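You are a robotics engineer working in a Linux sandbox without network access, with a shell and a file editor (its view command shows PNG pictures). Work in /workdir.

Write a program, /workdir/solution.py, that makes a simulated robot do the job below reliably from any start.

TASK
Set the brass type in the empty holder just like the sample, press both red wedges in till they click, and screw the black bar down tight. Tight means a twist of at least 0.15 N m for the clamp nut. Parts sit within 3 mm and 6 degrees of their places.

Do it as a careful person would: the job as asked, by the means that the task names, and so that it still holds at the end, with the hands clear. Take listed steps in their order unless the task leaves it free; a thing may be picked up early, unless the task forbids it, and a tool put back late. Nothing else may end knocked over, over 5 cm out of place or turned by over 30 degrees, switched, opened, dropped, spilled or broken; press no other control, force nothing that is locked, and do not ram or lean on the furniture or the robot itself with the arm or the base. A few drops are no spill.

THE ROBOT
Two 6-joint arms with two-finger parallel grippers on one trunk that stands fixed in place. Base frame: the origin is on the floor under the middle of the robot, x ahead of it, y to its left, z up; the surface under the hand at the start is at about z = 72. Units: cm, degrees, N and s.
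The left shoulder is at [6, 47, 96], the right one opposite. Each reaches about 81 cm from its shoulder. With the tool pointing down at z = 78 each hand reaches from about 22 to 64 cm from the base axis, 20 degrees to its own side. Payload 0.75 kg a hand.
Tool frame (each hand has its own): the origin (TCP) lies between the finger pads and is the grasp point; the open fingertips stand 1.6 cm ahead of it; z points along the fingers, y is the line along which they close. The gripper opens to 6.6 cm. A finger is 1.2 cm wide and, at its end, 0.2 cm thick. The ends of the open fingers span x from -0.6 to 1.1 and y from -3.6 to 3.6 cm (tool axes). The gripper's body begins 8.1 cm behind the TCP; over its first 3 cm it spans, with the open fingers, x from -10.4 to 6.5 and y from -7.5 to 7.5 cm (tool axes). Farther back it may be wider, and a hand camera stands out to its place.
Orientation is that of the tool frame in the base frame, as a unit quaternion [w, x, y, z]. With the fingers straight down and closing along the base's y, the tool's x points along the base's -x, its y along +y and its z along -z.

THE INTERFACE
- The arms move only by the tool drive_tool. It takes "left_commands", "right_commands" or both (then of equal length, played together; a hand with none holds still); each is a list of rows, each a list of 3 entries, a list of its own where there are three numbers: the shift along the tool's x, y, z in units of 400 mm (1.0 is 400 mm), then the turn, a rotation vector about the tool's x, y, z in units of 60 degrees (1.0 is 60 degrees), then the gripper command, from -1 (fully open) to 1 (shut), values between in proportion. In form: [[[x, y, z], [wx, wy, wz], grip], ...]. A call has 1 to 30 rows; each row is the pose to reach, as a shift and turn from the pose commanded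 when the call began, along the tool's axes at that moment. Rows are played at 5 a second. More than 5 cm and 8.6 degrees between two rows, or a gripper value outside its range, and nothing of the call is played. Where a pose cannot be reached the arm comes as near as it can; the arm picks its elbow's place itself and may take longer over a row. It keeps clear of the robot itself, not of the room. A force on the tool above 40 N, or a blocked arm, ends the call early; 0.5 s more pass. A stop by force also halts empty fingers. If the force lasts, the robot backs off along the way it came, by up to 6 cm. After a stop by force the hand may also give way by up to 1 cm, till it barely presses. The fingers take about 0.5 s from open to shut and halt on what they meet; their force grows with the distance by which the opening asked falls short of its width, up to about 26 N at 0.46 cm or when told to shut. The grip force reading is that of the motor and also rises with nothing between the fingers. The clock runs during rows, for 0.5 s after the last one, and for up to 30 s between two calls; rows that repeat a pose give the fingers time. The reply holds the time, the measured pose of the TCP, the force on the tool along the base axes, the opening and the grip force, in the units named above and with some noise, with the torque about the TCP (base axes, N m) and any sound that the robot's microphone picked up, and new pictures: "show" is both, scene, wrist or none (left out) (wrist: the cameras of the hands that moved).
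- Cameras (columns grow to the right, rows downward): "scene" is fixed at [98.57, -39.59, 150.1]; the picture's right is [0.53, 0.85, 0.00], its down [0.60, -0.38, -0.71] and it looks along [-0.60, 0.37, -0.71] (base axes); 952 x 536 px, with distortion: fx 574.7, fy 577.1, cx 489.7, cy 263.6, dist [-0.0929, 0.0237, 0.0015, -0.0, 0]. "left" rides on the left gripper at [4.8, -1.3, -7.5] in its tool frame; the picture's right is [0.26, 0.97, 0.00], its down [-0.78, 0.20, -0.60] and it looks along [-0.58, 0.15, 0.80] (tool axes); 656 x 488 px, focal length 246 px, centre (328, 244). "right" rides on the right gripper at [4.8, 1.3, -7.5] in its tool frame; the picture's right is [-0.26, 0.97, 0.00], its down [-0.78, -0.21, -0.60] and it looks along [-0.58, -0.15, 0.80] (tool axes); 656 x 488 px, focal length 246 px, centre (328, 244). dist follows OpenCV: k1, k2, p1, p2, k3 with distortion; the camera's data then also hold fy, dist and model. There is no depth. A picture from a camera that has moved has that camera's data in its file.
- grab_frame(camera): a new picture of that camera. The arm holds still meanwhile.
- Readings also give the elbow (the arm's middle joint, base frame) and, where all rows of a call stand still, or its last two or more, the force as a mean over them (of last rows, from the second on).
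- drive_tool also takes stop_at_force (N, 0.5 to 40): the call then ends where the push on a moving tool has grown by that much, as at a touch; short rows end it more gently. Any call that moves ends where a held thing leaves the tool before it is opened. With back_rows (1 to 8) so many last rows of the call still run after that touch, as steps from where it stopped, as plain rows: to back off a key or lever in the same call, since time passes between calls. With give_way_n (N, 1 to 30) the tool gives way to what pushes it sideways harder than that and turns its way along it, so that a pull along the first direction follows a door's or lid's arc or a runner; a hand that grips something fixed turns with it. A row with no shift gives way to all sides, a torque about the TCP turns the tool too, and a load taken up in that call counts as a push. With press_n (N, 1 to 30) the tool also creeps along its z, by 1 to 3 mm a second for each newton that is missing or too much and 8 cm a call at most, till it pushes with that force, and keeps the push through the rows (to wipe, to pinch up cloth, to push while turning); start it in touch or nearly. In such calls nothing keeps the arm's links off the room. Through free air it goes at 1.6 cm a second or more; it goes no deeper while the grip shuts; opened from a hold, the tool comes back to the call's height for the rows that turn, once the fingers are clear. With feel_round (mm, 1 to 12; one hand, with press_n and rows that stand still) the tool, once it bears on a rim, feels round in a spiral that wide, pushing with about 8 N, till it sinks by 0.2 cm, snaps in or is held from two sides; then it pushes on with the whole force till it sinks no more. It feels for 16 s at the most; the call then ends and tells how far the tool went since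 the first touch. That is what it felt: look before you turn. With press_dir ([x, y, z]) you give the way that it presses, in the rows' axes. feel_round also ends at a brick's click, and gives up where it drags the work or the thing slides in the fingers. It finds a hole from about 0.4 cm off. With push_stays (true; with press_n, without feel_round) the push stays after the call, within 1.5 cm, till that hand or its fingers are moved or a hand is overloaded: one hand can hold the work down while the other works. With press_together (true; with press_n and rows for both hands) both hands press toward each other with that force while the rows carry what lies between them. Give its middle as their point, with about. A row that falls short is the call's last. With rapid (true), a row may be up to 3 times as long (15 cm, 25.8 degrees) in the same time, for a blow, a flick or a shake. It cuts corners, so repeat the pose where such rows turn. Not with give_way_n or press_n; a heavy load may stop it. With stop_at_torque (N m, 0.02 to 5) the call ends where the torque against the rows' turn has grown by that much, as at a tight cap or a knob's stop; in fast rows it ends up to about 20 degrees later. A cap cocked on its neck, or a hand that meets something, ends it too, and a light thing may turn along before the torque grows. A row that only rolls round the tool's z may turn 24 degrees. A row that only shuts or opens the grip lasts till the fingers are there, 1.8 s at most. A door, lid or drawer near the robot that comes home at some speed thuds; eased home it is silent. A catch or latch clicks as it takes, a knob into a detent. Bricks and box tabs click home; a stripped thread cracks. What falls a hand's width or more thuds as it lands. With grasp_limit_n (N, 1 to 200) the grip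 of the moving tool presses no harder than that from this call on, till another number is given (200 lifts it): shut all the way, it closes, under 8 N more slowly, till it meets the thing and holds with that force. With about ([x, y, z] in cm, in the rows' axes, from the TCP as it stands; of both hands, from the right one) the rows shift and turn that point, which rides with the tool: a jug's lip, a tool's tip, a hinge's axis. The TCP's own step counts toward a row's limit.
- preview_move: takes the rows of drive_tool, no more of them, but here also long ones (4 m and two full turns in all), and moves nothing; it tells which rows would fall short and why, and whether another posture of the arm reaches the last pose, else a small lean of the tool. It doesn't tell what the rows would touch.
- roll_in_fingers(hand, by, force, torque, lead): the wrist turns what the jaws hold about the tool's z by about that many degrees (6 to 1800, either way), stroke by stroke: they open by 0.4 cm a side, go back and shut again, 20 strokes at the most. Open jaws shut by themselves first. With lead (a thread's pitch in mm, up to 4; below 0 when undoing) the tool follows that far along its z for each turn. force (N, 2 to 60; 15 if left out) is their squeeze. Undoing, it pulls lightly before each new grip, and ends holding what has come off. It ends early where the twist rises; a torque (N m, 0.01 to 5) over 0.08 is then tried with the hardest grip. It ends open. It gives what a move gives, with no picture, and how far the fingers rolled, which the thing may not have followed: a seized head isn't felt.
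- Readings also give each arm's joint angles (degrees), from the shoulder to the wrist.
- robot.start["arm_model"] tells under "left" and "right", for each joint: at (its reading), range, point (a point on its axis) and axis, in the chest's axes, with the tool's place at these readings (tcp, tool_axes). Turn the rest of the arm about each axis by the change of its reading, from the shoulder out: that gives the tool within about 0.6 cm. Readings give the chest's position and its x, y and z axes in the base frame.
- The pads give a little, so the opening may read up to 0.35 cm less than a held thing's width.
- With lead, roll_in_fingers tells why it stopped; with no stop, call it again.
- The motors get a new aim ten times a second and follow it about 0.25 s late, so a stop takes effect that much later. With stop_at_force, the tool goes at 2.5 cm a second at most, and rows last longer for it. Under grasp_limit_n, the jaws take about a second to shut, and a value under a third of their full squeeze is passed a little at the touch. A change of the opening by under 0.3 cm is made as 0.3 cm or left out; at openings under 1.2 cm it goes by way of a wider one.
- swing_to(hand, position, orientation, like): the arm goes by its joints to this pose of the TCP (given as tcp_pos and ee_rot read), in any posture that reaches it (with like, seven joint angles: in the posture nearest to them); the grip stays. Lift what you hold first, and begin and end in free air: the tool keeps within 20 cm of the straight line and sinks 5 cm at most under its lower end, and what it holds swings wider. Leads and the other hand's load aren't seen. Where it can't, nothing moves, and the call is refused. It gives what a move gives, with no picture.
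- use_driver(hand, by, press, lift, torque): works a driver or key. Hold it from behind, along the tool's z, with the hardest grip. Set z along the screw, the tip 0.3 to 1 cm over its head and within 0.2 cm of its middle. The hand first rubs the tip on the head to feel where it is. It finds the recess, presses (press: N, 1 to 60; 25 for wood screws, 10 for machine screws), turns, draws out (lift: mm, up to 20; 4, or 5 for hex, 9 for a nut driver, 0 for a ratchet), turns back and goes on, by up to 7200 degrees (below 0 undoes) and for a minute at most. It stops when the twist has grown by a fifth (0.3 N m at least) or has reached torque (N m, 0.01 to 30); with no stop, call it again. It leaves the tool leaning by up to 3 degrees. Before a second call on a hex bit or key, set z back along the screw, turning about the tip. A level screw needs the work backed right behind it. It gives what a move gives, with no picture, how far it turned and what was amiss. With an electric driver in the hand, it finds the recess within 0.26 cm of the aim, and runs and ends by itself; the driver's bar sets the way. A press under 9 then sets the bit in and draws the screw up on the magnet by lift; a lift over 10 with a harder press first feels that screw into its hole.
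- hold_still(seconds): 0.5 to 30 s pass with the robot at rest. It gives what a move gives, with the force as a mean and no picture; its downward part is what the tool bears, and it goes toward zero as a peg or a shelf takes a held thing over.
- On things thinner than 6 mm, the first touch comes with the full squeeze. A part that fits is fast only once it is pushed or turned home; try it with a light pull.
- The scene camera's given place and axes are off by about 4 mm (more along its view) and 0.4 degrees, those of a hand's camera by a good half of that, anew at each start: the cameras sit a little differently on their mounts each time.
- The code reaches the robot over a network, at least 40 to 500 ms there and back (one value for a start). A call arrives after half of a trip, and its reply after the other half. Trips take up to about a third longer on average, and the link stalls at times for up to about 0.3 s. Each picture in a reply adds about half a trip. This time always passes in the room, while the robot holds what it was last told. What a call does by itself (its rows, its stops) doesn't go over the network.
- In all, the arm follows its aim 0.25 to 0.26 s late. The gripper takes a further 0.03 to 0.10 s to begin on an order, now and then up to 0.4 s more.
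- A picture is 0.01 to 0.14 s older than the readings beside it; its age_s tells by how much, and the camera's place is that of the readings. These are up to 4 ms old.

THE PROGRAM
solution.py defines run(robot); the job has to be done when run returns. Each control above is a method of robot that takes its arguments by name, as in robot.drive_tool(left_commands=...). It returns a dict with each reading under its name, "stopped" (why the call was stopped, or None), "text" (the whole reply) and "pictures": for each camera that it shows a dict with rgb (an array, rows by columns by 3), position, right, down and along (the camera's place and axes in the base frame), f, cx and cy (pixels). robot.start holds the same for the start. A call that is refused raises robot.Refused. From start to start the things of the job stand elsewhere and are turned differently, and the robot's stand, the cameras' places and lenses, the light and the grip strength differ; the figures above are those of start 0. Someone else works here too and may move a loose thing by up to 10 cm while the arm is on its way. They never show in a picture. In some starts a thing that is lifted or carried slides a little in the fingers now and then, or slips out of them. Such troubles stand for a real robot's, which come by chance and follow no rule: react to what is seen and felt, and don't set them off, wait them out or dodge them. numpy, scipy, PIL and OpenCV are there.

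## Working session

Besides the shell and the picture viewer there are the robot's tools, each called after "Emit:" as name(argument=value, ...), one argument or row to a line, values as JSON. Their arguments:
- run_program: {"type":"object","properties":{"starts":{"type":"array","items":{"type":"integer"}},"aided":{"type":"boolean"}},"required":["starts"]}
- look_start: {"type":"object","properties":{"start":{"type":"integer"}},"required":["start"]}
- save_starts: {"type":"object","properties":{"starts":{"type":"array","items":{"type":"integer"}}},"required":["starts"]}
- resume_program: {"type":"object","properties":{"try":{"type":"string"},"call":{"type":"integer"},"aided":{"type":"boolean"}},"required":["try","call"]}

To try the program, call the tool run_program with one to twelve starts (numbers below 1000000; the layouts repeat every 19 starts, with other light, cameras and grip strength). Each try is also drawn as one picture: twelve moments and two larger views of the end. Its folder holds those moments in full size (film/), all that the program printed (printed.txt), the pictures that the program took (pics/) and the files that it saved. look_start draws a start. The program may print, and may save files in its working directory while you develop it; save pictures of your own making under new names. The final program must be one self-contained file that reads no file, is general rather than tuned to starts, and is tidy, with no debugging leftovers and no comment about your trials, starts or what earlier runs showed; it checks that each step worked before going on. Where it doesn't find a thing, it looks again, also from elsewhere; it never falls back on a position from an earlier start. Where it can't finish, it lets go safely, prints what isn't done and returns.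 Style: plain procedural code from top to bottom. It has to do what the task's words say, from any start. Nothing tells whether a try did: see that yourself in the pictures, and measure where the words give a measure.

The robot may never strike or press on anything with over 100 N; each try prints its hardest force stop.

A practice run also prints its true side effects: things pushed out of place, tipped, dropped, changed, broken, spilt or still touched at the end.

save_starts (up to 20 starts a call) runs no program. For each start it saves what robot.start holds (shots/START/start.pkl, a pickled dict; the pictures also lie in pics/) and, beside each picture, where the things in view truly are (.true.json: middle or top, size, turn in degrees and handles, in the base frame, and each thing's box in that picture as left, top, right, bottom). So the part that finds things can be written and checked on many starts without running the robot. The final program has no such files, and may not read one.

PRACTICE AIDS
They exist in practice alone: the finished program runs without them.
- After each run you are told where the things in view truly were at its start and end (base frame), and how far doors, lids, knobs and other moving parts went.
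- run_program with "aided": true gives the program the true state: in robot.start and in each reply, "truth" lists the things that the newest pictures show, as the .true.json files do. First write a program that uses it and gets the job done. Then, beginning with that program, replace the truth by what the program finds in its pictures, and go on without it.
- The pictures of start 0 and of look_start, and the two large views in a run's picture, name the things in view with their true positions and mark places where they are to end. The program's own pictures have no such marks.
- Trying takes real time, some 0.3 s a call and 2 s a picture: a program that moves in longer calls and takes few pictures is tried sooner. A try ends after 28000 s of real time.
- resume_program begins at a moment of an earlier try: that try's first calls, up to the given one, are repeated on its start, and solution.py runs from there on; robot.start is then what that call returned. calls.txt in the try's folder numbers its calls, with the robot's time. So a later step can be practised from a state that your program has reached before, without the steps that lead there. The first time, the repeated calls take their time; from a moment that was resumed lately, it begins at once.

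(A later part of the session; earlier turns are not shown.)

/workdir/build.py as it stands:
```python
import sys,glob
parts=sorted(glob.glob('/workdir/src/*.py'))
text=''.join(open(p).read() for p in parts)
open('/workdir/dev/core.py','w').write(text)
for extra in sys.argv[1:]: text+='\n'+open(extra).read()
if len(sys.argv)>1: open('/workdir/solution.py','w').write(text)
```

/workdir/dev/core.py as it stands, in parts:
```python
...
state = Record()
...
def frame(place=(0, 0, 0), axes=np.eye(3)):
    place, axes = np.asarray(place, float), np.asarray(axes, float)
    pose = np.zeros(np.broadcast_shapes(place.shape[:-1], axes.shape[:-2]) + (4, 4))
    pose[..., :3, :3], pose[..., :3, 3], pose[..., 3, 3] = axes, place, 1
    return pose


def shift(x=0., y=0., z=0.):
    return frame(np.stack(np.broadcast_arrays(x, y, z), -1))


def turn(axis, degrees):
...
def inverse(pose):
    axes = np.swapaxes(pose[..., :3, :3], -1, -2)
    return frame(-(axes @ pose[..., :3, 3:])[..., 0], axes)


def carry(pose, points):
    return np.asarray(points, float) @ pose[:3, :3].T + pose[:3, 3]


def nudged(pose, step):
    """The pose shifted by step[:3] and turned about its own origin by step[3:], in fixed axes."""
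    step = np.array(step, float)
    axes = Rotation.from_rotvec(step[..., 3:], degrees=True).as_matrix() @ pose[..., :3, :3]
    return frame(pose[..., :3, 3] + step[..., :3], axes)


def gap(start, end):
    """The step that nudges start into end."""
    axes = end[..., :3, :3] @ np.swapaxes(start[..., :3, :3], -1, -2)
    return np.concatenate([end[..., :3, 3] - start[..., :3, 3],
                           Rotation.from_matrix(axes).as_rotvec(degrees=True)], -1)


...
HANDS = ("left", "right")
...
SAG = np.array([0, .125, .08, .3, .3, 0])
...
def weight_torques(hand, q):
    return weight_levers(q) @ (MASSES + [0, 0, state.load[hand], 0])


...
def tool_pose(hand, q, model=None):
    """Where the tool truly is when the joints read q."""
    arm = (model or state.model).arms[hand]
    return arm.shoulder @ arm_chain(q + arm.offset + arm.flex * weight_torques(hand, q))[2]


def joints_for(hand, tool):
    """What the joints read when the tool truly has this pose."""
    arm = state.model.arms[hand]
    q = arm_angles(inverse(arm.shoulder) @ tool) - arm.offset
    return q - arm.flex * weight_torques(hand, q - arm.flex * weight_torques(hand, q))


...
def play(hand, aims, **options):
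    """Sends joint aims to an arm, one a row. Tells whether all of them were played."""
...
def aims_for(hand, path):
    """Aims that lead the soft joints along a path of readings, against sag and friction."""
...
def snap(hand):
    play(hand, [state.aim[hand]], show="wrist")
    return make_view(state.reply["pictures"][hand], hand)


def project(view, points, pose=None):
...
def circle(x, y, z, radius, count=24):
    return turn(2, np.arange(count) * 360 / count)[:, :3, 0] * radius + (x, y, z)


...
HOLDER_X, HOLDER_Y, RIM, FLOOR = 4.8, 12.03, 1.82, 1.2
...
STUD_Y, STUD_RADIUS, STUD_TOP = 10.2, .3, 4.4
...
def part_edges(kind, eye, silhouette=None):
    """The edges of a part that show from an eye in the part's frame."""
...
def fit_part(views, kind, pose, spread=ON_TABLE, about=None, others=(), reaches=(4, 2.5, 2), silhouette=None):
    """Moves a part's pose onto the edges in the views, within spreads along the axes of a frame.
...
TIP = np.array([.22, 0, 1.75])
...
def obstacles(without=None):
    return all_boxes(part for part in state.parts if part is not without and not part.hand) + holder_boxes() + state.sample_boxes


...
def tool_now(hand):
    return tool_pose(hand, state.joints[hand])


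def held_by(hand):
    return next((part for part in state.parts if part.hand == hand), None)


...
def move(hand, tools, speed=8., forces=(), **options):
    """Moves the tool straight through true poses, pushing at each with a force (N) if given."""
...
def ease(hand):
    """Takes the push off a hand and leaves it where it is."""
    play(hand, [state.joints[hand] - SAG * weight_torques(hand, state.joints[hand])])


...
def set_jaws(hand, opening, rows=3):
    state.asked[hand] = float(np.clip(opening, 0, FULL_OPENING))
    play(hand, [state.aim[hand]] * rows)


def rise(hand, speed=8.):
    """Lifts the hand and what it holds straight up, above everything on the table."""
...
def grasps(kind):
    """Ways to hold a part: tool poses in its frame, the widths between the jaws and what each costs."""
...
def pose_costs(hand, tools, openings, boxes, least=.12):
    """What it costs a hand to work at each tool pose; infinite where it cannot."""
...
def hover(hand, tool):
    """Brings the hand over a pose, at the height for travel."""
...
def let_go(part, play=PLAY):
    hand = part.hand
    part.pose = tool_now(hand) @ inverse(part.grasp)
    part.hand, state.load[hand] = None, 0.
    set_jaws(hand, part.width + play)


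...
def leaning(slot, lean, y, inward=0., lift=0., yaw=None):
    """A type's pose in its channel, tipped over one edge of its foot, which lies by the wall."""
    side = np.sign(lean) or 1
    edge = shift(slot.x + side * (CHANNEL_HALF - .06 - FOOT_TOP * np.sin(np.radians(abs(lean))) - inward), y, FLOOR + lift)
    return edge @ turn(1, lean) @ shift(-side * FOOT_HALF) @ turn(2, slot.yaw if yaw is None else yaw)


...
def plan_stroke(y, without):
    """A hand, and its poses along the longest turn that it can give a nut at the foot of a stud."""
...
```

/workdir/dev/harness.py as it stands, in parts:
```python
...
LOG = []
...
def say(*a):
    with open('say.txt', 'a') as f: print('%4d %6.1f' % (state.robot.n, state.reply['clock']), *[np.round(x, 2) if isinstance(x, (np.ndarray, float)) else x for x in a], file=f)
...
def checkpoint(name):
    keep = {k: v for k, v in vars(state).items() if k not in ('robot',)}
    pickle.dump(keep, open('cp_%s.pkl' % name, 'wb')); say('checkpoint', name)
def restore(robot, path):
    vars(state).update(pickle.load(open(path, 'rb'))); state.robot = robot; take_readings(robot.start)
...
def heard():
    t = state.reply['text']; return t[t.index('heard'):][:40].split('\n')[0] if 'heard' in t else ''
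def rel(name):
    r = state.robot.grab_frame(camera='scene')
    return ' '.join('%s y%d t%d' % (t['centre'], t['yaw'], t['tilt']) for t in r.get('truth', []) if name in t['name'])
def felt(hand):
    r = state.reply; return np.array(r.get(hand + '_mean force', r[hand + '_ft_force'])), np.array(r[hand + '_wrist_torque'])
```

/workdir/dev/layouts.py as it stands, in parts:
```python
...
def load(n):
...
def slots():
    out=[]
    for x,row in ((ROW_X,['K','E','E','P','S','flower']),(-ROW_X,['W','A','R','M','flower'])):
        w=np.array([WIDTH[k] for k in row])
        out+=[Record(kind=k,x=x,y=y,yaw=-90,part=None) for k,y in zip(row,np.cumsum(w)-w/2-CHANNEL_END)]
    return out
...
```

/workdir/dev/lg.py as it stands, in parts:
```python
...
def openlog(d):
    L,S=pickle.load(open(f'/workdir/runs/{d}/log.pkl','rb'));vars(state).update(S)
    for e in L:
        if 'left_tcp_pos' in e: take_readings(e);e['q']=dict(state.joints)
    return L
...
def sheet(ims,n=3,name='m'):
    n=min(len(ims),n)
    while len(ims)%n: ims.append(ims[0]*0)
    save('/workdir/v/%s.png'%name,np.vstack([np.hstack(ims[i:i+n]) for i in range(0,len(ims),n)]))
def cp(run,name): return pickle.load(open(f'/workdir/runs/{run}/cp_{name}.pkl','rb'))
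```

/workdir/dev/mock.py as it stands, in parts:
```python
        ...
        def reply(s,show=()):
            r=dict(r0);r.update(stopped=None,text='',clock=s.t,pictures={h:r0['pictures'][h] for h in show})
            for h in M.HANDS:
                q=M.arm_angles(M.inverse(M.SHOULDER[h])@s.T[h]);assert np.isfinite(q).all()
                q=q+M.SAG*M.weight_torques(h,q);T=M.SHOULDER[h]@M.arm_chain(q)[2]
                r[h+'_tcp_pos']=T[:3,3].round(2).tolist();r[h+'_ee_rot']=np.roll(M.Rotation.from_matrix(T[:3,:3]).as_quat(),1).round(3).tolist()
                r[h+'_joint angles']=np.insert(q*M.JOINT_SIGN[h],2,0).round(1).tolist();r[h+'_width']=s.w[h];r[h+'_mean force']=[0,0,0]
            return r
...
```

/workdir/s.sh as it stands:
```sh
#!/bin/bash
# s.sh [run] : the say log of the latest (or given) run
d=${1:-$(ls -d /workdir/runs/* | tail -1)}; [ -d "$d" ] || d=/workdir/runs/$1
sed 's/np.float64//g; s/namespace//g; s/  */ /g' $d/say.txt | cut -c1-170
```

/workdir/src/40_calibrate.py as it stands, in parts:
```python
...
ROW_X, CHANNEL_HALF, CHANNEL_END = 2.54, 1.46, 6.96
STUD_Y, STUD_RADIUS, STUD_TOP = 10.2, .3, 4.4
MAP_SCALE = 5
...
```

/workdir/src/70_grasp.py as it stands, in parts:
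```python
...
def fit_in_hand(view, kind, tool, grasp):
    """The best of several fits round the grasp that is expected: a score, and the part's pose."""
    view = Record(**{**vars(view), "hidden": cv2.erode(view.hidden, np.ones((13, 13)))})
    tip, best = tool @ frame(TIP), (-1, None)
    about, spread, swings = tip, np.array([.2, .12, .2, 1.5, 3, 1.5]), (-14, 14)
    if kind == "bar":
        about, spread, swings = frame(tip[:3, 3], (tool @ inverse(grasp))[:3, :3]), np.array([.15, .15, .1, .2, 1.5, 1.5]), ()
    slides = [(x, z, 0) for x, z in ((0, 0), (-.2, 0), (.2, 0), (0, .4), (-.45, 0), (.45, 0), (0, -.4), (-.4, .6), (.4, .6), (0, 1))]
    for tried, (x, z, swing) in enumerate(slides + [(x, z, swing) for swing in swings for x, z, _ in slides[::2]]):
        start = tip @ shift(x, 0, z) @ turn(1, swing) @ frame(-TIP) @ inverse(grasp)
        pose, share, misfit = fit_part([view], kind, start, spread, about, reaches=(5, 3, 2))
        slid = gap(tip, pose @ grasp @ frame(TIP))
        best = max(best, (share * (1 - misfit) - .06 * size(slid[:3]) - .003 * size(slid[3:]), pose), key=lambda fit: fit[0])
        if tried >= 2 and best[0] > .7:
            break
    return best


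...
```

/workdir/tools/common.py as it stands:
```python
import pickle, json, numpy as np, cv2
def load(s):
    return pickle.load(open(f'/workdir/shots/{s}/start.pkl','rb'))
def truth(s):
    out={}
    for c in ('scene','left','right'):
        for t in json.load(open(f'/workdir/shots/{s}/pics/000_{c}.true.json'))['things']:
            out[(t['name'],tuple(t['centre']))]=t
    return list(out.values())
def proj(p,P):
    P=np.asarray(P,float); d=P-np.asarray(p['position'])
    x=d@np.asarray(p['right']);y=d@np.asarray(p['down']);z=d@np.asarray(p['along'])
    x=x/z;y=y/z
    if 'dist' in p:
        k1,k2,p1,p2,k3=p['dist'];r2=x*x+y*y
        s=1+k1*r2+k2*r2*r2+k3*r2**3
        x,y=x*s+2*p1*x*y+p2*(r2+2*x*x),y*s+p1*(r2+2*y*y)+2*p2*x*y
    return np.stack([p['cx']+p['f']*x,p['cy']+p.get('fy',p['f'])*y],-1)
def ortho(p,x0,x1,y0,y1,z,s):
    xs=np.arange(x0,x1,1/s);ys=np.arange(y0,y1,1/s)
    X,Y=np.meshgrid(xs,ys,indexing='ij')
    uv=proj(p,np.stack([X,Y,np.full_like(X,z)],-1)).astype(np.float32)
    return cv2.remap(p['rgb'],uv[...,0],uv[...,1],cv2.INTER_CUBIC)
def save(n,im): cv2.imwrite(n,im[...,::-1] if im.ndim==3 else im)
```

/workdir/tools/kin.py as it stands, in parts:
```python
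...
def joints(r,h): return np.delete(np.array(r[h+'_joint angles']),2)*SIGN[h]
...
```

Emit:
resume_program(
  try="019_start3",
  call=40,
  aided=true,
)

```text
start 3: the program ran to its end; ended at 210 s after 82 calls; force stops 0; side effects: ty nut1 is still touched; picture: runs/023_start3/film.png
truly, at the start (base frame, cm): letter k type middle [47.2, -6.5, 73.6], turned -32.0 degrees; letter e type middle [45.5, -1.2, 73.6], turned 123.0 degrees; letter e type middle [46.1, 28.8, 73.6], turned -161.0 degrees; letter p type middle [41.9, 22.2, 73.6], turned -179.0 degrees; letter s type middle [50.7, 24.7, 73.6], turned 175.0 degrees; flower type middle [58.2, 16.1, 73.6], turned -18.0 degrees; letter w type middle [57.1, 32.5, 73.6], turned 178.0 degrees; letter a type middle [63.9, 17.3, 73.6], turned -30.0 degrees; letter r type middle [58.9, 21.6, 73.6], turned -71.0 degrees; letter m type middle [48.9, 33.8, 73.6], turned 38.0 degrees; flower type middle [47.4, 6.4, 73.6], turned -66.0 degrees; clamp bar middle [49.6, -33.4, 73.2], turned -87.0 degrees; red wedge middle [57.9, 10.7, 72.8], turned 41.0 degrees; clamp nut middle [45.6, -14.2, 72.7], turned 94.0 degrees; red wedge middle [45.3, 11.1, 72.8], turned -165.0 degrees; clamp nut middle [44.8, -30.7, 72.7], turned -20.0 degrees
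truly, at the end (base frame, cm): letter k type middle [47.2, -6.5, 73.6], turned -32.0 degrees; letter e type middle [45.5, -1.2, 73.6], turned 123.0 degrees; letter e type middle [46.1, 28.8, 73.6], turned -161.0 degrees; letter p type middle [41.9, 22.2, 73.6], turned -179.0 degrees; letter s type middle [50.7, 24.7, 73.6], turned 175.0 degrees; flower type middle [58.2, 16.1, 73.6], turned -18.0 degrees; letter w type middle [57.1, 32.5, 73.6], turned 178.0 degrees; letter a type middle [63.9, 17.3, 73.6], turned -30.0 degrees; letter r type middle [58.9, 21.6, 73.6], turned -71.0 degrees; letter m type middle [48.9, 33.8, 73.6], turned 38.0 degrees; flower type middle [47.4, 6.4, 73.6], turned -66.0 degrees; clamp bar middle [57.5, -6.0, 75.1], turned -90.0 degrees; red wedge middle [57.9, 10.7, 72.8], turned 41.0 degrees; clamp nut middle [45.6, -14.2, 72.7], turned 94.0 degrees; red wedge middle [45.3, 11.1, 72.8], turned -165.0 degrees; clamp nut middle [57.6, -16.3, 77.7], turned -66.0 degrees
```

```bash
cd /workdir && ./s.sh | grep -v "holder\|checkpoint"
```

```text
 0 88.5 plan nut right 1.43 [-12.74 -24.8 -0. 0.01 0. -0.2 ] tilt 22.51 False
 7 103.5 in hand nut 0.51 2.08 [ 0.05 -0.01 -0.09 0.02 -0.67 0.02]
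 8 103.5 [45.6, -14.2, 72.7] y94 t0 [57.7, -16.3, 78.6] y-65 t0
 14 112.6 TRY [-0.03 -0.01 1.15] [0.15 0.04 0.81] [-2.71 -2.33 5.28] [-0.06 0.11 0.01] t0 [57.6, -16.1, 77.0] y-65 t0
 15 114.1 in hand nut 0.73 2.06 [-0.01 -0.05 0.05 -0.12 0.15 -0.06]
 15 114.1 [ 0.12 0.06 0.75 0.26 -0.61 -0.24]
 17 117.1 in hand nut 0.72 2.06 [-0.05 -0.07 0.19 0.09 0.58 0. ]
 24 126.6 TRY [ 0. -0.06 1.14] [ 0.06 -0.05 0.51] [-2.32 -0.95 0.9 ] [-0.01 0.05 -0.03] t0 [57.6, -16.2, 76.9] y-66 t2
 25 128.2 in hand nut 0.73 2.06 [ 0.04 -0.01 -0.12 0.03 0.3 0.01]
 25 128.2 [ 0.09 -0.04 0.63 0.18 -0.19 -0.34]
 27 131.3 in hand nut 0.69 2.06 [ 0.12 0.02 -0.37 0.03 -0.69 0.01]
 34 141.0 TRY [0.03 0.06 1.22] [0.09 0.03 0.59] [-2.32 -1.23 1.95] [-0.03 0.08 0.01] t0 [57.6, -16.2, 76.7] y-65 t1
 35 142.5 in hand nut 0.75 2.06 [-0.05 -0.04 0.07 -0.05 -0.53 -0.02]
 35 142.5 [ 0.05 0. 0.47 -0.37 0.01 0.05]
 37 145.6 in hand nut 0.71 2.06 [-0.03 -0.02 -0.01 -0.03 -0.99 -0.01]
 41 150.9 TRY [-0.05 -0.03 1.07] [-0.07 -0.07 0.24] [-0.21 -0.14 0.65] [-0.03 0.01 0. ] t0 [57.4, -16.2, 76.4] y-66 t1
 42 152.5 in hand nut 0.69 2.06 [-0.05 -0.03 0.17 0.05 0.61 0.01]
 42 152.5 [-0.06 -0.04 0.08 0.54 0.04 -0.29]
 44 155.7 in hand nut 0.73 2.06 [-0.06 -0.03 0.22 0.05 0.82 0.01]
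 49 162.4 TRY [-0.05 -0.03 1.09] [-0.07 0.01 0.45] [-2.37 -1.14 0.56] [-0.04 0.04 -0.01] t0 [57.5, -16.2, 76.8] y-65 t1
 50 164.0 in hand nut 0.74 2.06 [ 0.02 -0. -0.07 0.06 0.12 0.03]
 50 164.0 [-0.05 -0. 0.47 0.09 0.01 0.25]
 52 167.0 in hand nut 0.72 2.06 [-0.02 -0.01 0.04 0.17 0.6 0.06]
 59 176.6 TRY [-0.01 0.05 1.09] [0.19 0.16 0.74] [-0.53 -0.05 0.4 ] [-0.04 0.05 -0.02] t0 [57.7, -16.0, 77.2] y-65 t1
 60 178.2 in hand nut 0.78 2.06 [ 0.06 0.01 -0.17 -0. 0.5 0. ]
 60 178.2 [ 0.19 0.14 0.9 0.84 -0.83 0.17]
 62 181.3 in hand nut 0.64 2.06 [-0.01 -0. -0.01 0.18 0.35 0.07]
 69 191.0 TRY [-0.04 0.01 1.15] [-0.01 -0.04 0.32] [ 0.25 -0.01 0.9 ] [ 0. 0.04 -0.03] t0 [57.5, -16.2, 76.8] y-66 t2
 70 192.5 in hand nut 0.78 2.06 [ 0.06 -0. -0.15 0.01 0.81 0. ]
 70 192.5 [-0.02 -0.03 0.46 0.62 -0.29 -0.15]
 72 195.6 in hand nut 0.7 2.06 [ 0.13 0.03 -0.39 0.05 -1.01 0.01]
 79 205.4 TRY [-0.06 -0.01 1.06] [-0.02 -0.07 0.45] [-1.9 -1.23 0.64] [-0.06 0.03 0.02] t0 [57.5, -16.2, 76.5] y-66 t1
 80 206.9 in hand nut 0.72 2.06 [-0.03 -0.02 0.13 -0.05 0.08 -0.03]
 80 206.9 [-0. -0.03 0.32 -0.08 -0.13 -0.03]
 82 210.0 in hand nut 0.74 2.06 [-0.08 -0.03 0.25 0.06 0.61 0.01]
```

```bash
cd /workdir && ./s.sh | grep holder | head -8; cat > dev/e9.py <<'EOF'
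def main(robot):
    restore(robot, '/workdir/runs/023_start3/cp_try3.pkl')
    y = -STUD_Y; hand = 'right'; part = held_by(hand)
    t = tool_now(hand)
    for f in (2, 5, 8):
        move(hand, [shift(z=-.3) @ tool_now(hand)], 3., [(0, 0, -f)], rest=3); h = heard(); ff = felt(hand)
        say('PUSH', f, (tool_now(hand) @ inverse(part.grasp))[:3, 3], h, *ff, rel('nut')[-30:])
    ease(hand)
    level = (tool_now(hand) @ inverse(part.grasp))[2, 3]
    let_go(part, 1.); say('open', rel('nut')[-30:]); part.placed = True
    rise(hand); v = snap(hand); say('risen', rel('nut')[-30:]); checkpoint('onstud')
    h2, tools = plan_stroke(y, part); say(h2, len(tools), np.degrees(np.arccos(-tools[0, 2, 2])))
    hand = h2; state.asked[hand] = 3.2
    hover(hand, shift(z=level) @ tools[0]); move(hand, [shift(z=level) @ tools[0]])
    for k in range(8):
        set_jaws(hand, 0, 3)
        move(hand, list(shift(z=level) @ tools[1:]), 8., [(0, 0, -2)] * (len(tools) - 1), rest=2); h = heard(); ff = felt(hand)
        g = gap(shift(z=level) @ tools[-1] @ frame(TIP), tool_now(hand) @ frame(TIP))
        say('STROKE', state.opening[hand], g, h, *ff, rel('nut')[-30:])
        level += .5 * g[2]
        set_jaws(hand, 3.2, 3)
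        move(hand, list(shift(z=level) @ tools[-2::-1]), 8.)
    checkpoint('turned')
EOF
python build.py dev/harness.py dev/e9.py
```

```text
 7 103.5 holder 0.99 [-0.14 0.04 0.02 0.14 0.04 0.08]
 15 114.1 holder 1.0 [-0.01 0.03 -0.01 -0.01 -0.04 0.17]
 17 117.1 holder 1.0 [-0.03 -0. 0.07 -0.02 -0.03 0.06]
 25 128.2 holder 1.0 [-0.03 0. -0.01 0.02 -0.03 0.07]
 27 131.3 holder 1.0 [-0.02 -0.01 0.05 -0.02 -0.02 -0. ]
 35 142.5 holder 1.0 [ 0. 0.02 0. 0.02 -0.04 0.01]
 37 145.6 holder 1.0 [-0.01 0. 0.04 -0.01 -0.02 0.01]
 42 152.5 holder 1.0 [-0.01 0.01 -0.02 0.04 -0.05 0.04]
```

Emit:
resume_program(
  try="023_start3",
  call=81,
  aided=true,
)

```text
start 3: the program ran to its end; ended at 286 s after 55 calls; force stops 0; side effects: none; picture: runs/024_start3/film.png
truly, at the start (base frame, cm): letter k type middle [47.2, -6.5, 73.6], turned -32.0 degrees; letter e type middle [45.5, -1.2, 73.6], turned 123.0 degrees; letter e type middle [46.1, 28.8, 73.6], turned -161.0 degrees; letter p type middle [41.9, 22.2, 73.6], turned -179.0 degrees; letter s type middle [50.7, 24.7, 73.6], turned 175.0 degrees; flower type middle [58.2, 16.1, 73.6], turned -18.0 degrees; letter w type middle [57.1, 32.5, 73.6], turned 178.0 degrees; letter a type middle [63.9, 17.3, 73.6], turned -30.0 degrees; letter r type middle [58.9, 21.6, 73.6], turned -71.0 degrees; letter m type middle [48.9, 33.8, 73.6], turned 38.0 degrees; flower type middle [47.4, 6.4, 73.6], turned -66.0 degrees; clamp bar middle [49.6, -33.4, 73.2], turned -87.0 degrees; red wedge middle [57.9, 10.7, 72.8], turned 41.0 degrees; clamp nut middle [45.6, -14.2, 72.7], turned 94.0 degrees; red wedge middle [45.3, 11.1, 72.8], turned -165.0 degrees; clamp nut middle [44.8, -30.7, 72.7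], turned -20.0 degrees
truly, at the end (base frame, cm): letter k type middle [47.2, -6.5, 73.6], turned -32.0 degrees; letter e type middle [45.5, -1.2, 73.6], turned 123.0 degrees; letter e type middle [46.1, 28.8, 73.6], turned -161.0 degrees; letter p type middle [41.9, 22.2, 73.6], turned -179.0 degrees; letter s type middle [50.7, 24.7, 73.6], turned 175.0 degrees; flower type middle [58.2, 16.1, 73.6], turned -18.0 degrees; letter w type middle [57.1, 32.5, 73.6], turned 178.0 degrees; letter a type middle [63.9, 17.3, 73.6], turned -30.0 degrees; letter r type middle [58.9, 21.6, 73.6], turned -71.0 degrees; letter m type middle [48.9, 33.8, 73.6], turned 38.0 degrees; flower type middle [47.4, 6.4, 73.6], turned -66.0 degrees; clamp bar middle [57.5, -6.0, 75.1], turned -90.0 degrees; red wedge middle [57.9, 10.7, 72.8], turned 41.0 degrees; clamp nut middle [45.6, -14.2, 72.7], turned 94.0 degrees; red wedge middle [45.3, 11.1, 72.8], turned -165.0 degrees; clamp nut middle [57.5, -16.2, 76.0], turned 65.0 degrees
```

```bash
cd /workdir && ./s.sh | grep -v "holder"
```

```text
 2 153.4 PUSH 2 [ -0.04 -10.27 3.73] [2.46 1.47 1.12] [-0.01 -0.02 -0.04] [45.6, -14.2, 72.7] y94 t0
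 4 156.0 PUSH 5 [ 0.01 -10.27 3.6 ] [-1.41 -0.49 11.44] [0.2 0.08 0.08] [45.6, -14.2, 72.7] y94 t0
 6 158.7 PUSH 8 [ 0.02 -10.26 3.58] [-1.8 -1.51 14.29] [0.15 0.1 0.06] [45.6, -14.2, 72.7] y94 t0
 9 161.9 open [45.6, -14.2, 72.7] y94 t0
 12 165.2 risen [57.5, -16.2, 76.1] y-67 t0
 12 165.2 checkpoint onstud
 12 165.2 right 19 15.0
 18 182.6 STROKE 2.03 [-0.11 0.04 -0.11 0.09 -0.01 -0.01] [-2.28 -2. -0.21] [ 0.11 -0.03 0.07] t0 [57.5, -16.2, 76.1] y158 t0
 23 196.2 STROKE 2.06 [ 0.04 -0.03 0.13 0.04 -0.13 -0.08] [-3.65 -2.9 2.13] [0.01 0.04 0.02] t0 [57.5, -16.2, 76.1] y23 t0
 28 210.0 STROKE 2.03 [ 0.09 -0.07 0.15 0.32 -0.44 0.08] [-1.48 -2.01 1.41] [ 0.05 -0.06 0.06] 0 [57.5, -16.2, 76.0] y-112 t0
 33 223.8 STROKE 2.06 [ 0.04 -0.05 0.12 0.08 -0.2 0.04] [-1.46 -2.01 1.35] [ 0.07 -0.08 0.07] t0 [57.5, -16.2, 76.0] y113 t0
 38 237.6 STROKE 0.0 [ 0.34 -0.61 0.38 -0.25 -0.16 -0.3 ] [-2.64 -3.58 4.21] [-0.06 0.06 0.02] t0 [57.5, -16.2, 76.0] y109 t0
 43 251.2 STROKE 0.0 [ 0.18 -0.46 0.2 -0.12 -0.02 -0.2 ] [-4.16 -3.77 3.77] [0.05 0.01 0.06] t0 [57.5, -16.2, 76.0] y99 t0
 48 264.8 STROKE 0.0 [ 0.07 -0.35 0.11 -0.32 0.17 -0.14] [-3.68 -3.54 2.82] [-0.06 0.04 -0.01] t0 [57.5, -16.2, 76.0] y84 t0
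 53 278.5 STROKE 0.0 [ 0. -0.31 0.04 -0.14 0.14 -0.04] [-4.13 -3.98 2.27] [ 0. -0.03 0.03] t0 [57.5, -16.2, 76.0] y77 t0
 55 285.4 checkpoint turned
```

```bash
cd /workdir && cat > dev/e9.py <<'EOF'
def main(robot):
    restore(robot, '/workdir/runs/024_start3/cp_onstud.pkl')
    y = -STUD_Y; part = [p for p in state.parts if p.kind == 'nut' and p.placed][0]
    hand, tools = plan_stroke(y, part); state.asked[hand] = 3.2
    level = 3.25
    hover(hand, shift(z=level) @ tools[0]); move(hand, [shift(z=level) @ tools[0]])
    for k in range(24):
        v = snap(hand)
        pose, share, _ = fit_part([v], 'nut', shift(0, y, level + .2), np.array([.2, .2, .3, .3, .3, 0]), reaches=(6, 4, 2))
        set_jaws(hand, 0, 3); w = state.opening[hand]
        move(hand, list(shift(z=level) @ tools[1:]), 8., rest=2); h = heard(); ff = felt(hand)
        g = gap(shift(z=level) @ tools[-1] @ frame(TIP), tool_now(hand) @ frame(TIP))
        lag = state.aim[hand] + SAG * weight_torques(hand, state.joints[hand]) - state.joints[hand]
        say('S', pose[:3, 3], share, w, state.opening[hand], g[[2, 5]], lag[3:], h, ff[1], rel('nut')[-16:])
        level = max(level - .0375, 2.7)
        set_jaws(hand, 3.2, 3)
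        move(hand, list(shift(z=level) @ tools[-2::-1]), 8.)
        checkpoint('s%d' % k)
EOF
python build.py dev/harness.py dev/e9.py
```

```text
(no output)
```

Emit:
resume_program(
  try="024_start3",
  call=93,
  aided=true,
)

```text
start 3: the program ran to its end; ended at 536 s after 150 calls; force stops 0; side effects: none; picture: runs/025_start3/film.png
truly, at the start (base frame, cm): letter k type middle [47.2, -6.5, 73.6], turned -32.0 degrees; letter e type middle [45.5, -1.2, 73.6], turned 123.0 degrees; letter e type middle [46.1, 28.8, 73.6], turned -161.0 degrees; letter p type middle [41.9, 22.2, 73.6], turned -179.0 degrees; letter s type middle [50.7, 24.7, 73.6], turned 175.0 degrees; flower type middle [58.2, 16.1, 73.6], turned -18.0 degrees; letter w type middle [57.1, 32.5, 73.6], turned 178.0 degrees; letter a type middle [63.9, 17.3, 73.6], turned -30.0 degrees; letter r type middle [58.9, 21.6, 73.6], turned -71.0 degrees; letter m type middle [48.9, 33.8, 73.6], turned 38.0 degrees; flower type middle [47.4, 6.4, 73.6], turned -66.0 degrees; clamp bar middle [49.6, -33.4, 73.2], turned -87.0 degrees; red wedge middle [57.9, 10.7, 72.8], turned 41.0 degrees; clamp nut middle [45.6, -14.2, 72.7], turned 94.0 degrees; red wedge middle [45.3, 11.1, 72.8], turned -165.0 degrees; clamp nut middle [44.8, -30.7, 72.7], turned -20.0 degrees
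truly, at the end (base frame, cm): letter k type middle [47.2, -6.5, 73.6], turned -32.0 degrees; letter e type middle [45.5, -1.2, 73.6], turned 123.0 degrees; letter e type middle [46.1, 28.8, 73.6], turned -161.0 degrees; letter p type middle [41.9, 22.2, 73.6], turned -179.0 degrees; letter s type middle [50.7, 24.7, 73.6], turned 175.0 degrees; flower type middle [58.2, 16.1, 73.6], turned -18.0 degrees; letter w type middle [57.1, 32.5, 73.6], turned 178.0 degrees; letter a type middle [63.9, 17.3, 73.6], turned -30.0 degrees; letter r type middle [58.9, 21.6, 73.6], turned -71.0 degrees; letter m type middle [48.9, 33.8, 73.6], turned 38.0 degrees; flower type middle [47.4, 6.4, 73.6], turned -66.0 degrees; clamp bar middle [57.5, -6.0, 75.1], turned -90.0 degrees; red wedge middle [57.9, 10.7, 72.8], turned 41.0 degrees; clamp nut middle [45.6, -14.2, 72.7], turned 94.0 degrees; red wedge middle [45.3, 11.1, 72.8], turned -165.0 degrees; clamp nut middle [57.5, -16.2, 75.5], turned -94.0 degrees
```

```bash
cd /workdir && ./s.sh | grep -v "holder\|checkp"
```

```text
 7 183.7 S [ 0.02 -10.07 3.62] 0.78 2.04 2.04 [-0.09 -0.02] [-0.22 0.04 0.29] [-0.01 0.17 0.03] 2, 76.1] y158 t0
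 13 198.6 S [ -0.01 -10.1 3.59] 0.77 2.08 2.08 [ 0.11 -0.18] [ 0.06 0.28 -0.02] [ 0.19 -0.13 0.04] .2, 76.1] y22 t0
 19 213.5 S [ 0. -10.08 3.53] 0.8 2.04 2.04 [0.12 0.25] [-0.44 -0.12 0.81] [ 0.12 -0.06 0.01] , 76.0] y-112 t0
 25 228.2 S [ 0.01 -10.05 3.52] 0.8 2.08 2.08 [0.12 0.29] [-0.12 0.74 0.43] [ 0.15 -0.16 0.04] 2, 76.0] y113 t0
 31 243.3 S [ -0.01 -10.09 3.48] 0.79 2.04 2.04 [0.09 0.27] [-0.14 0.31 0.51] [ 0.04 -0.16 0.05] 2, 76.0] y-22 t0
 37 258.2 S [ 0. -10.08 3.43] 0.81 2.08 2.08 [0.09 0.09] [-0.46 -0.05 0.62] [ 0.22 -0.19 0.09] , 75.9] y-156 t0
 43 273.0 S [ -0.01 -10.08 3.39] 0.83 2.04 2.04 [ 0.08 -0.16] [-0.13 0.43 0.06] [0.15 0.02 0.04] .2, 75.9] y68 t0
 49 287.8 S [ 0.02 -10.1 3.35] 0.83 2.08 2.08 [ 0.06 -0.03] [-0.15 0.05 0.27] [ 0.18 -0.09 0.04] 2, 75.8] y-67 t0
 55 302.8 S [ -0.01 -10.08 3.33] 0.84 2.04 2.04 [0.04 0.18] [-0.44 -0.04 0.67] [ 0.1 -0.09 0.02] 2, 75.8] y158 t0
 61 317.6 S [ 0.01 -10.1 3.29] 0.85 2.08 2.08 [0.09 0.14] [-0.05 0.44 0.28] [0.05 0.05 0.04] .2, 75.8] y23 t0
 67 332.4 S [ 0.01 -10.08 3.25] 0.86 2.04 2.04 [0.05 0.06] [-0.18 0.86 0.18] [ 0.2 -0.1 0.05] , 75.7] y-112 t0
 73 347.3 S [ -0. -10.1 3.25] 0.87 2.08 2.08 [0.05 0.06] [0.03 0.86 0.09] [0.09 0.04 0.08] 2, 75.7] y113 t0
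 79 362.2 S [ -0. -10.09 3.18] 0.88 2.04 2.04 [ 0.02 -0.01] [ 0.02 1.01 -0.01] [0.06 0.07 0.02] 2, 75.7] y-22 t0
 85 377.1 S [ -0.01 -10.1 3.15] 0.88 2.08 2.08 [0.12 0.01] [0.03 0.96 0.02] [-0.04 0.04 0.04] , 75.6] y-157 t0
 91 392.1 S [ -0.01 -10.1 3.12] 0.84 2.04 2.04 [0.06 0.02] [-0.18 0.43 0.23] [ 0.12 -0.12 0.04] .2, 75.6] y68 t0
 97 406.9 S [ -0.01 -10.08 3.08] 0.89 2.08 2.08 [0.02 0.07] [-0.1 -0.18 0.42] [ 0.22 -0.13 0.1 ] 2, 75.5] y-68 t0
 103 421.6 S [ 0.01 -10.11 3.04] 0.86 2.04 1.98 [0. 0.68] [-0.37 -0.2 0.64] [ 0.17 -0.09 0.16] 2, 75.5] y-89 t0
 110 437.6 S [ -0.01 -10.12 3.04] 0.84 2.06 0.0 [-0. 1.27] [-0. -0.09 0. ] [ 0. -0.05 -0.03] 2, 75.5] y-91 t0
 116 452.4 S [ -0. -10.12 3.04] 0.85 2.06 2.06 [0.05 0.48] [0.02 0.66 0.44] [-0.02 0.04 0.12] 2, 75.5] y-91 t0
 122 467.1 S [ -0.01 -10.11 3.04] 0.86 2.05 2.08 [0.09 0.5 ] [-0.17 0.39 0.66] [-0.05 0.04 0.18] 2, 75.5] y-92 t0
 129 483.0 S [ -0. -10.12 3.05] 0.87 2.05 0.0 [0.09 1.47] [-0.02 -0.03 0.01] [ 0.01 -0.03 0.01] 2, 75.5] y-93 t0
 136 499.1 S [ 0.02 -10.1 3.03] 0.88 2.05 0.0 [0.02 1.12] [-0.08 -0.19 0.02] [-0.01 0.01 -0.02] 2, 75.5] y-93 t0
 142 514.0 S [ 0.01 -10.12 3.04] 0.88 2.05 2.08 [0.04 0.9 ] [0.02 1.12 0.63] [-0.01 0.01 0.17] 2, 75.5] y-94 t0
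 148 528.9 S [ -0. -10.09 3.02] 0.88 2.05 2.08 [0.11 0.85] [-0.17 0.19 1.13] [ 0.15 -0.07 0.2 ] 2, 75.5] y-94 t0
```

```bash
cd /workdir && ./s.sh | grep "checkpoint s1[56]"; cd dev; python - <<'EOF'
from lg import *
L=openlog('025_start3')
print([t for t in L[-3].get('truth',[]) if 'nut' in t['name']]); print(L[-1]['text'][:900])
for e in L:
    if e['name']=='drive_tool' and e['rows']>15 and e['asked']['right']==0:
        t=tool_pose('right',e['q']['right']);print(e['n'],'%.3f'%(np.array(e['right_wrist_torque'])@t[:3,2]),e['right_grasp_force'],end=' | ')
EOF
cd ..; cat > dev/e9.py <<'EOF'
def main(robot):
    restore(robot, '/workdir/runs/025_start3/cp_s15.pkl')
    y = -STUD_Y; part = [p for p in state.parts if p.kind == 'nut' and p.placed][0]
    hand, tools = plan_stroke(y, part); level = 2.55
    def tq(): return float(np.array(state.reply[hand + '_wrist_torque']) @ tool_now(hand)[:3, 2])
    base = shift(z=level) @ tools[4]
    def at(a): return shift(0, y) @ turn(2, -a) @ shift(0, -y) @ base
    move(hand, [shift(z=level) @ t for t in tools[1:5]]); set_jaws(hand, 0, 3)
    for a in range(4, 41, 4):
        move(hand, [at(a)], 8., rest=0); t = tq()
        say('A', a, state.opening[hand], gap(at(a) @ frame(TIP), tool_now(hand) @ frame(TIP)), '%.3f' % t, heard(), rel('nut')[-16:])
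    for lim in (.1, .15, .2, .25, .3, .4):
        set_jaws(hand, 3.2, 3); move(hand, [at(0)]); set_jaws(hand, 0, 3); t0 = tq()
        ok = play(hand, aims_for(hand, joints_for(hand, np.array([at(a) for a in range(2, 31, 2)]))), stop_at_torque=lim)
        r = [e for e in LOG if e['name'] == 'drive_tool'][-1]
        say('L', lim, '%.3f' % t0, r['stopped'], r['right_wrist_torque'], state.opening[hand], gap(at(0) @ frame(TIP), tool_now(hand) @ frame(TIP)), heard(), rel('nut')[-16:])
EOF
python build.py dev/harness.py dev/e9.py
```

```text
 99 413.7 checkpoint s15
 105 428.6 checkpoint s16
[{'name': 'clamp nut', 'centre': [45.6, -14.2, 72.7], 'size': [2.2, 2.2, 1.3], 'yaw': 94.0, 'tilt': 0, 'foot_top_z': [72.0, 73.3]}, {'name': 'clamp nut', 'centre': [57.5, -16.2, 75.5], 'size': [2.2, 2.2, 1.3], 'yaw': -94.0, 'tilt': 0, 'foot_top_z': [74.9, 76.2]}]
clock: 535.6
left_tcp_pos: [28.46, 51.07, 110.42]
left_ee_rot: [0.088, -0.09, 0.992, 0.005]
left_ft_force: [0.6, -0.1, -0.5]
left_wrist_torque: [-0.02, 0.01, 0.02]
left_width: 6.6
left_grasp_force: 0.1
left_joint angles: [-10.6, -30.7, 0.0, 110.6, 0.4, 90.1, -0.2]
left_elbow: [-4.01, 45.09, 124.82]
right_tcp_pos: [57.31, -15.8, 77.07]
right_ee_rot: [-0.106, 0.755, -0.643, -0.072]
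right_ft_force: [-5.0, -2.8, 0.0]
right_wrist_torque: [-0.01, -0.03, -0.02]
right_width: 3.18
right_grasp_force: 0.1
right_joint angles: [27.3, 59.0, 0.0, 50.3, 13.7, 63.1, -77.4]
right_elbow: [31.61, -33.8, 106.28]
right joints allow a turn about the tool's z of: [250.0, -90.0]
chest position: [-0.01, -0.02, 95.99]
chest axes: [[1.0, 0.0, 0.0], [0.0, 1.0, 0.0], [0.0, 0.0, 1.0]]
6 -0.058 33.5 | 12 0.022 33.0 | 18 0.024 33.2 | 24 0.017 32.3 | 30 -0.015 33.4 | 36 -0.013 32.7 | 42 -0.011 33.3 | 48 0.012 32.8 | 54 0.015 33.2 | 60 -0.036 32.8 | 66 0.009 32.6 | 72 -0.064 33.0 | 78 -0.017 33.2 | 84 -0.053 33.0 | 90 0.005 33.0 | 96 -0.031 32.5 | 102 -0.107 33.1 | 108 0.019 25.6 | 115 -0.126 32.9 | 121 -0.190 32.7 | 127 -0.015 26.1 | 134 0.019 25.7 | 141 -0.168 32.9 | 147 -0.151 33.2 | 
```

Emit:
resume_program(
  try="025_start3",
  call=192,
  aided=true,
)

```text
start 3: the program ran to its end; ended at 486 s after 57 calls; force stops 0; side effects: ty nut1 is still touched; picture: runs/026_start3/film.png
truly, at the start (base frame, cm): letter k type middle [47.2, -6.5, 73.6], turned -32.0 degrees; letter e type middle [45.5, -1.2, 73.6], turned 123.0 degrees; letter e type middle [46.1, 28.8, 73.6], turned -161.0 degrees; letter p type middle [41.9, 22.2, 73.6], turned -179.0 degrees; letter s type middle [50.7, 24.7, 73.6], turned 175.0 degrees; flower type middle [58.2, 16.1, 73.6], turned -18.0 degrees; letter w type middle [57.1, 32.5, 73.6], turned 178.0 degrees; letter a type middle [63.9, 17.3, 73.6], turned -30.0 degrees; letter r type middle [58.9, 21.6, 73.6], turned -71.0 degrees; letter m type middle [48.9, 33.8, 73.6], turned 38.0 degrees; flower type middle [47.4, 6.4, 73.6], turned -66.0 degrees; clamp bar middle [49.6, -33.4, 73.2], turned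 -87.0 degrees; red wedge middle [57.9, 10.7, 72.8], turned 41.0 degrees; clamp nut middle [45.6, -14.2, 72.7], turned 94.0 degrees; red wedge middle [45.3, 11.1, 72.8], turned -165.0 degrees; clamp nut middle [44.8, -30.7, 72.7], turned -20.0 degrees
truly, at the end (base frame, cm): letter k type middle [47.2, -6.5, 73.6], turned -32.0 degrees; letter e type middle [46.1, 28.8, 73.6], turned -161.0 degrees; letter p type middle [41.9, 22.2, 73.6], turned -179.0 degrees; letter s type middle [50.7, 24.7, 73.6], turned 175.0 degrees; flower type middle [58.2, 16.1, 73.6], turned -18.0 degrees; letter w type middle [57.1, 32.5, 73.6], turned 178.0 degrees; letter a type middle [63.9, 17.3, 73.6], turned -30.0 degrees; letter r type middle [58.9, 21.6, 73.6], turned -71.0 degrees; letter m type middle [48.9, 33.8, 73.6], turned 38.0 degrees; flower type middle [47.4, 6.4, 73.6], turned -66.0 degrees; clamp bar middle [57.5, -6.0, 75.1], turned -90.0 degrees; red wedge middle [57.9, 10.7, 72.8], turned 41.0 degrees; clamp nut middle [45.6, -14.2, 72.7], turned 94.0 degrees; red wedge middle [45.3, 11.1, 72.8], turned -165.0 degrees; clamp nut middle [57.5, -16.2, 75.5], turned -100.0 degrees; pliers middle [77.2, -13.3, 72.8], turned 5.0 degrees
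```

```bash
cd /workdir && cut -c1-260 $(ls -d runs/* | tail -1)/say.txt | sed 's/  */ /g'
```

```text
 4 419.1 A 4 2.03 [-0.11 -0.29 -0.1 -0.5 0.27 0.55] -0.144 2, 75.5] y-71 t0
 6 420.8 A 8 2.03 [-0.12 -0.28 -0.13 -0.55 0.25 0.54] -0.162 2, 75.5] y-74 t0
 8 422.6 A 12 2.03 [-0.13 -0.27 -0.13 -0.38 0.22 0.63] -0.214 2, 75.5] y-77 t0
 10 424.4 A 16 2.03 [-0.12 -0.22 -0.12 -0.55 0.04 0.51] -0.213 2, 75.5] y-80 t0
 12 426.1 A 20 2.03 [-0.13 -0.2 -0.11 -0.4 0.2 0.5 ] -0.286 2, 75.5] y-82 t0
 14 427.9 A 24 2.04 [-0.16 -0.19 -0.11 -0.23 0.08 0.37] -0.194 2, 75.5] y-86 t0
 16 429.7 A 28 2.03 [-0.17 -0.18 -0.14 -0.51 0.38 0.53] -0.256 2, 75.5] y-89 t0
 18 431.5 A 32 2.03 [-0.17 -0.18 -0.13 -0.48 0.31 0.81] -0.291 2, 75.5] y-93 t0
 20 433.3 A 36 2.04 [-0.21 -0.19 -0.1 -0.56 0.31 0.63] -0.288 2, 75.5] y-96 t0
 22 435.1 A 40 2.04 [-0.21 -0.18 -0.13 -0.54 0.31 0.91] -0.298 2, 75.5] y-99 t0
 28 443.6 L 0.1 -0.006 stopped in row 3 (right hand): the torque grew by the amount asked; the commanded pose is now the measured one [0.03, 0.01, -0.2] 2.04 [ 0.03 0. 0.04 -0.14 -0.26 -1.53] 2, 75.5] y-99 t0
 34 451.3 L 0.15 0.063 stopped in row 3 (right hand): the torque grew by the amount asked; the commanded pose is now the measured one [0.11, -0.1, -0.16] 2.04 [ 0.04 0.03 0.16 -0.17 -0.16 -2.3 ] 2, 75.5] y-99 t0
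 40 458.9 L 0.2 0.046 stopped in row 4 (right hand): the torque grew by the amount asked; the commanded pose is now the measured one [0.07, -0.1, -0.17] 2.04 [ 0.03 0.04 0.13 -0.14 -0.38 -2.82] 2, 75.5] y-99 t0
 46 466.6 L 0.25 0.053 stopped in row 4 (right hand): the torque grew by the amount asked; the commanded pose is now the measured one [-0.01, 0.13, -0.12] 2.05 [ 0.04 0.03 0.11 -0.19 -0.39 -4.93] 2, 75.5] y-99 t0
 52 475.2 L 0.3 0.024 stopped in row 5 (right hand): the torque grew by the amount asked; the commanded pose is now the measured one [0.03, -0.03, -0.1] 2.05 [ 0.05 -0. 0.09 -0.15 -0.45 -6.9 ] 2, 75.5] y-99 t0
 57 485.1 L 0.4 0.000 None [0.06, 0.02, 0.12] 2.05 [ 0.04 0.02 0.11 -0.21 -0.23 -29.66] , 75.5] y-100 t0
```

```bash
cd /workdir
python - <<'EOF'
p='/workdir/src/70_grasp.py';s=open(p).read()
old=s[s.index('    about, spread, swings = tip'):s.index('    slides = [(x, z, 0)')]
s=s.replace(old,'''    spread = np.array([.15, .1, .1, .5, 2, 1] if kind == "bar" else [.2, .12, .2, 1.5, 3, 1.5])
    swings = (-5, 5) if kind == "bar" else (-14, 14)
''').replace("start, spread, about, reaches","start, spread, tip, reaches")
open(p,'w').write(s)
EOF
sed -i 's/STUD_Y, STUD_RADIUS, STUD_TOP = 10.2, .3, 4.4/STUD_Y, STUD_RADIUS, STUD_TOP = 10.2, .3, 4.5/' src/40_calibrate.py
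python build.py; cat > dev/t26.py <<'EOF'
from lg import *
core.say=lambda *a:None
ims=[]
for run,ns in (('022_start1',(30,34,37)),('022_start3',(27,31,34))):
    L=openlog(run);S=cp(run,'bar');part=[p for p in S['parts'] if p.hand][0];g=part.grasp
    for n in ns:
        v=at(L,n);tool=tool_pose(part.hand,v.joints)
        sc,pose=fit_in_hand(v,'bar',tool,g);print(run,n,'%.2f'%sc,gap(frame(TIP),inverse(tool)@pose@g@frame(TIP)),carry(pose,[(-10.2,0,0),(10.2,0,0)]).ravel(),'roll %.1f'%np.degrees(pose[2,1]));g=inverse(pose)@tool
        im=v.image[:420].clip(0,255).astype(np.uint8)
        e=part_edges('bar',carry(inverse(pose),v.pose[:3,3]))
        for p in project(v,carry(pose,e[:,:3])): cv2.circle(im,tuple(((p+.5)).astype(int)),0,(0,255,0),-1)
        ims.append(im[:,80:580])
sheet(ims,3)
EOF
cd dev && python t26.py
```

```text
022_start1 30 0.75 [ 0.04  0.01 -0.04 -0.39  2.48  0.48] [  0.09   9.91   5.99  -0.33 -10.46   5.04] roll 0.6
022_start1 34 0.79 [-0.08 -0.06  0.06 -0.62 -7.74  2.44] [  0.01  10.04   2.6   -0.8  -10.26   4.44] roll -1.4
022_start1 37 0.76 [-0.03 -0.01  0.09 -0.84 -2.36  2.1 ] [ -0.19  10.07   2.6   -1.68 -10.08   5.42] roll -2.1
022_start3 27 0.79 [-0.08 -0.06  0.02 -0.36  0.21 -0.16] [ -0.24 -10.32   5.11  -0.5   10.08   5.14] roll 0.0
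022_start3 31 0.81 [ 0.1   0.02 -0.   -0.17  0.56 -0.43] [ -0.09 -10.27   3.4   -0.1   10.13   3.46] roll -0.8
022_start3 34 0.72 [ 0.05  0.01  0.01  0.12  3.62 -0.78] [ -0.05 -10.27   3.73  -0.34  10.11   4.64] roll -2.2
```

```bash
cd /workdir && cat > dev/t29.py <<'EOF'
from layouts import *
core.say=lambda *a:None
def slim_boxes(x): return [(pose, half - (0, .2 * (abs(pose[0, 3] - x) < .5 and pose[2, 3] > RIM), 0)) for pose, half in obstacles()]
for n in map(int,sys.argv[1:]):
    load(n);print(n,nudged(state.site,state.values[:6])[:2,3])
    row=slots()[:6]
    for mode in ('fwd','rev','yj'):
        state.parts=[];line=mode
        sg=-1 if mode=='rev' else 1
        for s in (row[::-1] if mode=='rev' else row):
            y=s.y+1.82*(mode=='rev');W=grasps(s.kind);best=(np.inf,)
            some=np.flatnonzero((W.width==2)&(abs(W.tool[:,1,1])>.9) if mode!='yj' else abs(W.tool[:,0,1])>.9);t,w=W.tool[some],W.width[some]
            for hand in HANDS:
                for lean,ahead in itertools.product((-16,-24,16),(.6,1.2)):
                    e=pose_costs(hand,leaning(s,lean,y+sg*ahead,.6,.3)@t,w,obstacles())+ahead
                    for rest in np.sign(lean)*np.array([0,6,11]):
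                        c=e/2+pose_costs(hand,leaning(s,rest,y+sg*(ahead if mode=='yj' else 0))@t,w+.5*(mode=='yj'),obstacles() if mode=='yj' else slim_boxes(s.x),0)/2+abs(rest)/12+W.cost[some]
                        if c.min()<best[0]:
                            T=leaning(s,rest,y)@t[c.argmin()];best=(c.min(),hand[0],rest,np.degrees(np.arccos(-T[2,2])),joints_for(hand,T)[2])
            line+=' %s:'%s.kind[0]+('%.1f%s r%d t%d e%d'%best if len(best)>1 else 'inf')
            state.parts.append(Record(kind=s.kind,pose=leaning(s,0,y),hand=None,placed=True))
        print(line,flush=True)
EOF
cd dev; (python t29.py 3 9 13 > /tmp/a.txt &  python t29.py 14 16 18 > /tmp/b.txt; wait); cat /tmp/a.txt /tmp/b.txt
```

```text
3 [56.98 -5.75]
fwd K:2.1r r-6 t30 e50 E:3.4r r-11 t24 e48 E:3.9r r-11 t31 e49 P:inf S:inf f:inf
rev f:inf S:inf P:inf E:3.7r r-11 t38 e50 E:2.9r r-11 t31 e51 K:2.5r r-11 t31 e54
yj K:1.4r r0 t29 e59 E:2.6r r0 t52 e69 E:3.4r r0 t52 e65 P:inf S:inf f:inf
9 [58.43 -6.66]
fwd K:2.3r r-11 t24 e50 E:3.9r r-11 t31 e49 E:inf P:inf S:inf f:inf
rev f:inf S:inf P:inf E:inf E:3.6r r-11 t31 e47 K:2.8r r-11 t31 e50
yj K:1.5r r0 t29 e56 E:2.8r r0 t52 e68 E:4.4r r-11 t40 e56 P:inf S:inf f:inf
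13 [57.53 -5.98]
fwd K:2.2r r-11 t24 e52 E:3.5r r-11 t24 e46 E:4.1r r-11 t31 e47 P:inf S:inf f:inf
rev f:inf S:inf P:inf E:inf E:3.1r r-11 t31 e49 K:2.6r r-11 t31 e52
yj K:1.5r r0 t29 e58 E:2.7r r0 t52 e68 E:3.9r r0 t52 e64 P:inf S:inf f:inf
14 [57.79 -0.79]
fwd K:inf E:inf E:inf P:inf S:inf f:inf
rev f:inf S:inf P:inf E:inf E:inf K:inf
yj K:4.1r r-11 t40 e54 E:inf E:inf P:inf S:inf f:inf
16 [57.6  -1.24]
fwd K:3.7r r-11 t38 e51 E:inf E:inf P:inf S:inf f:inf
rev f:inf S:inf P:inf E:inf E:inf K:inf
yj K:3.1r r0 t52 e62 E:inf E:inf P:inf S:inf f:inf
18 [58.39 -6.38]
fwd K:2.3r r-11 t24 e49 E:4.0r r-11 t31 e49 E:inf P:inf S:inf f:inf
rev f:inf S:inf P:inf E:inf E:3.7r r-11 t38 e50 K:2.8r r-11 t31 e49
yj K:1.6r r0 t29 e56 E:2.9r r0 t52 e68 E:4.6r r-11 t40 e55 P:inf S:inf f:inf
```

```bash
cd /workdir && python - <<'EOF'
import pickle
st=pickle.load(open('shots/14/start.pkl','rb'))
m=st['arm_model']['right']
print({k:v for k,v in m.items() if k!='joints'} if isinstance(m,dict) else '')
for j in (m['joints'] if isinstance(m,dict) and 'joints' in m else m): print(j)
EOF
cd dev; python - <<'EOF'
from layouts import *
for n in range(19):
    load(n);print(n,nudged(state.site,state.values[:6])[:2,3],end=' ')
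EOF
```

```text
{'at': [61.13, 21.68, 0.0, 82.48, 0.07, 77.16, 60.76], 'range': [[-175.0, 175.0], [-104.0, 70.0], [0.0, 0.0], [2.0, 178.0], [-175.0, 175.0], [-105.0, 126.0], [-175.0, 175.0]], 'point': [[6.0, -47.0, -4.8], [6.0, -47.0, 0.0], [6.0, -47.0, 0.0], [14.02, -32.45, 25.68], [23.39, -15.47, 20.79], [28.07, -6.98, 18.34], [27.94, -7.18, 7.87]], 'axis': [[0.0, 0.0, 1.0], [-0.8757, 0.4828, 0.0], [0.0, 0.0, 0.0], [-0.8757, 0.4828, 0.0], [0.4682, 0.8491, -0.2446], [-0.8756, 0.4831, 0.0012], [-0.0122, -0.0195, -0.9997]], 'slides': [False, False, False, False, False, False, False], 'tcp': [27.83, -7.37, -1.63], 'tool_axes': [[-0.9999, -0.0053, 0.0115], [-0.0055, 0.9998, -0.0195], [-0.0114, -0.0195, -0.9997]]}
at
range
point
axis
slides
tcp
tool_axes
0 [51.97 -0.61] 1 [47.41 -1.34] 2 [52.8  -0.89] 3 [56.98 -5.75] 4 [48.25  4.69] 5 [53.    4.08] 6 [47.32  3.77] 7 [42.2  -1.06] 8 [43.02 -1.4 ] 9 [58.43 -6.66] 10 [48.25  3.58] 11 [42.22 -1.12] 12 [52.56 -0.85] 13 [57.53 -5.98] 14 [57.79 -0.79] 15 [47.79  3.72] 16 [57.6  -1.24] 17 [52.86 -1.18] 18 [58.39 -6.38] 
```

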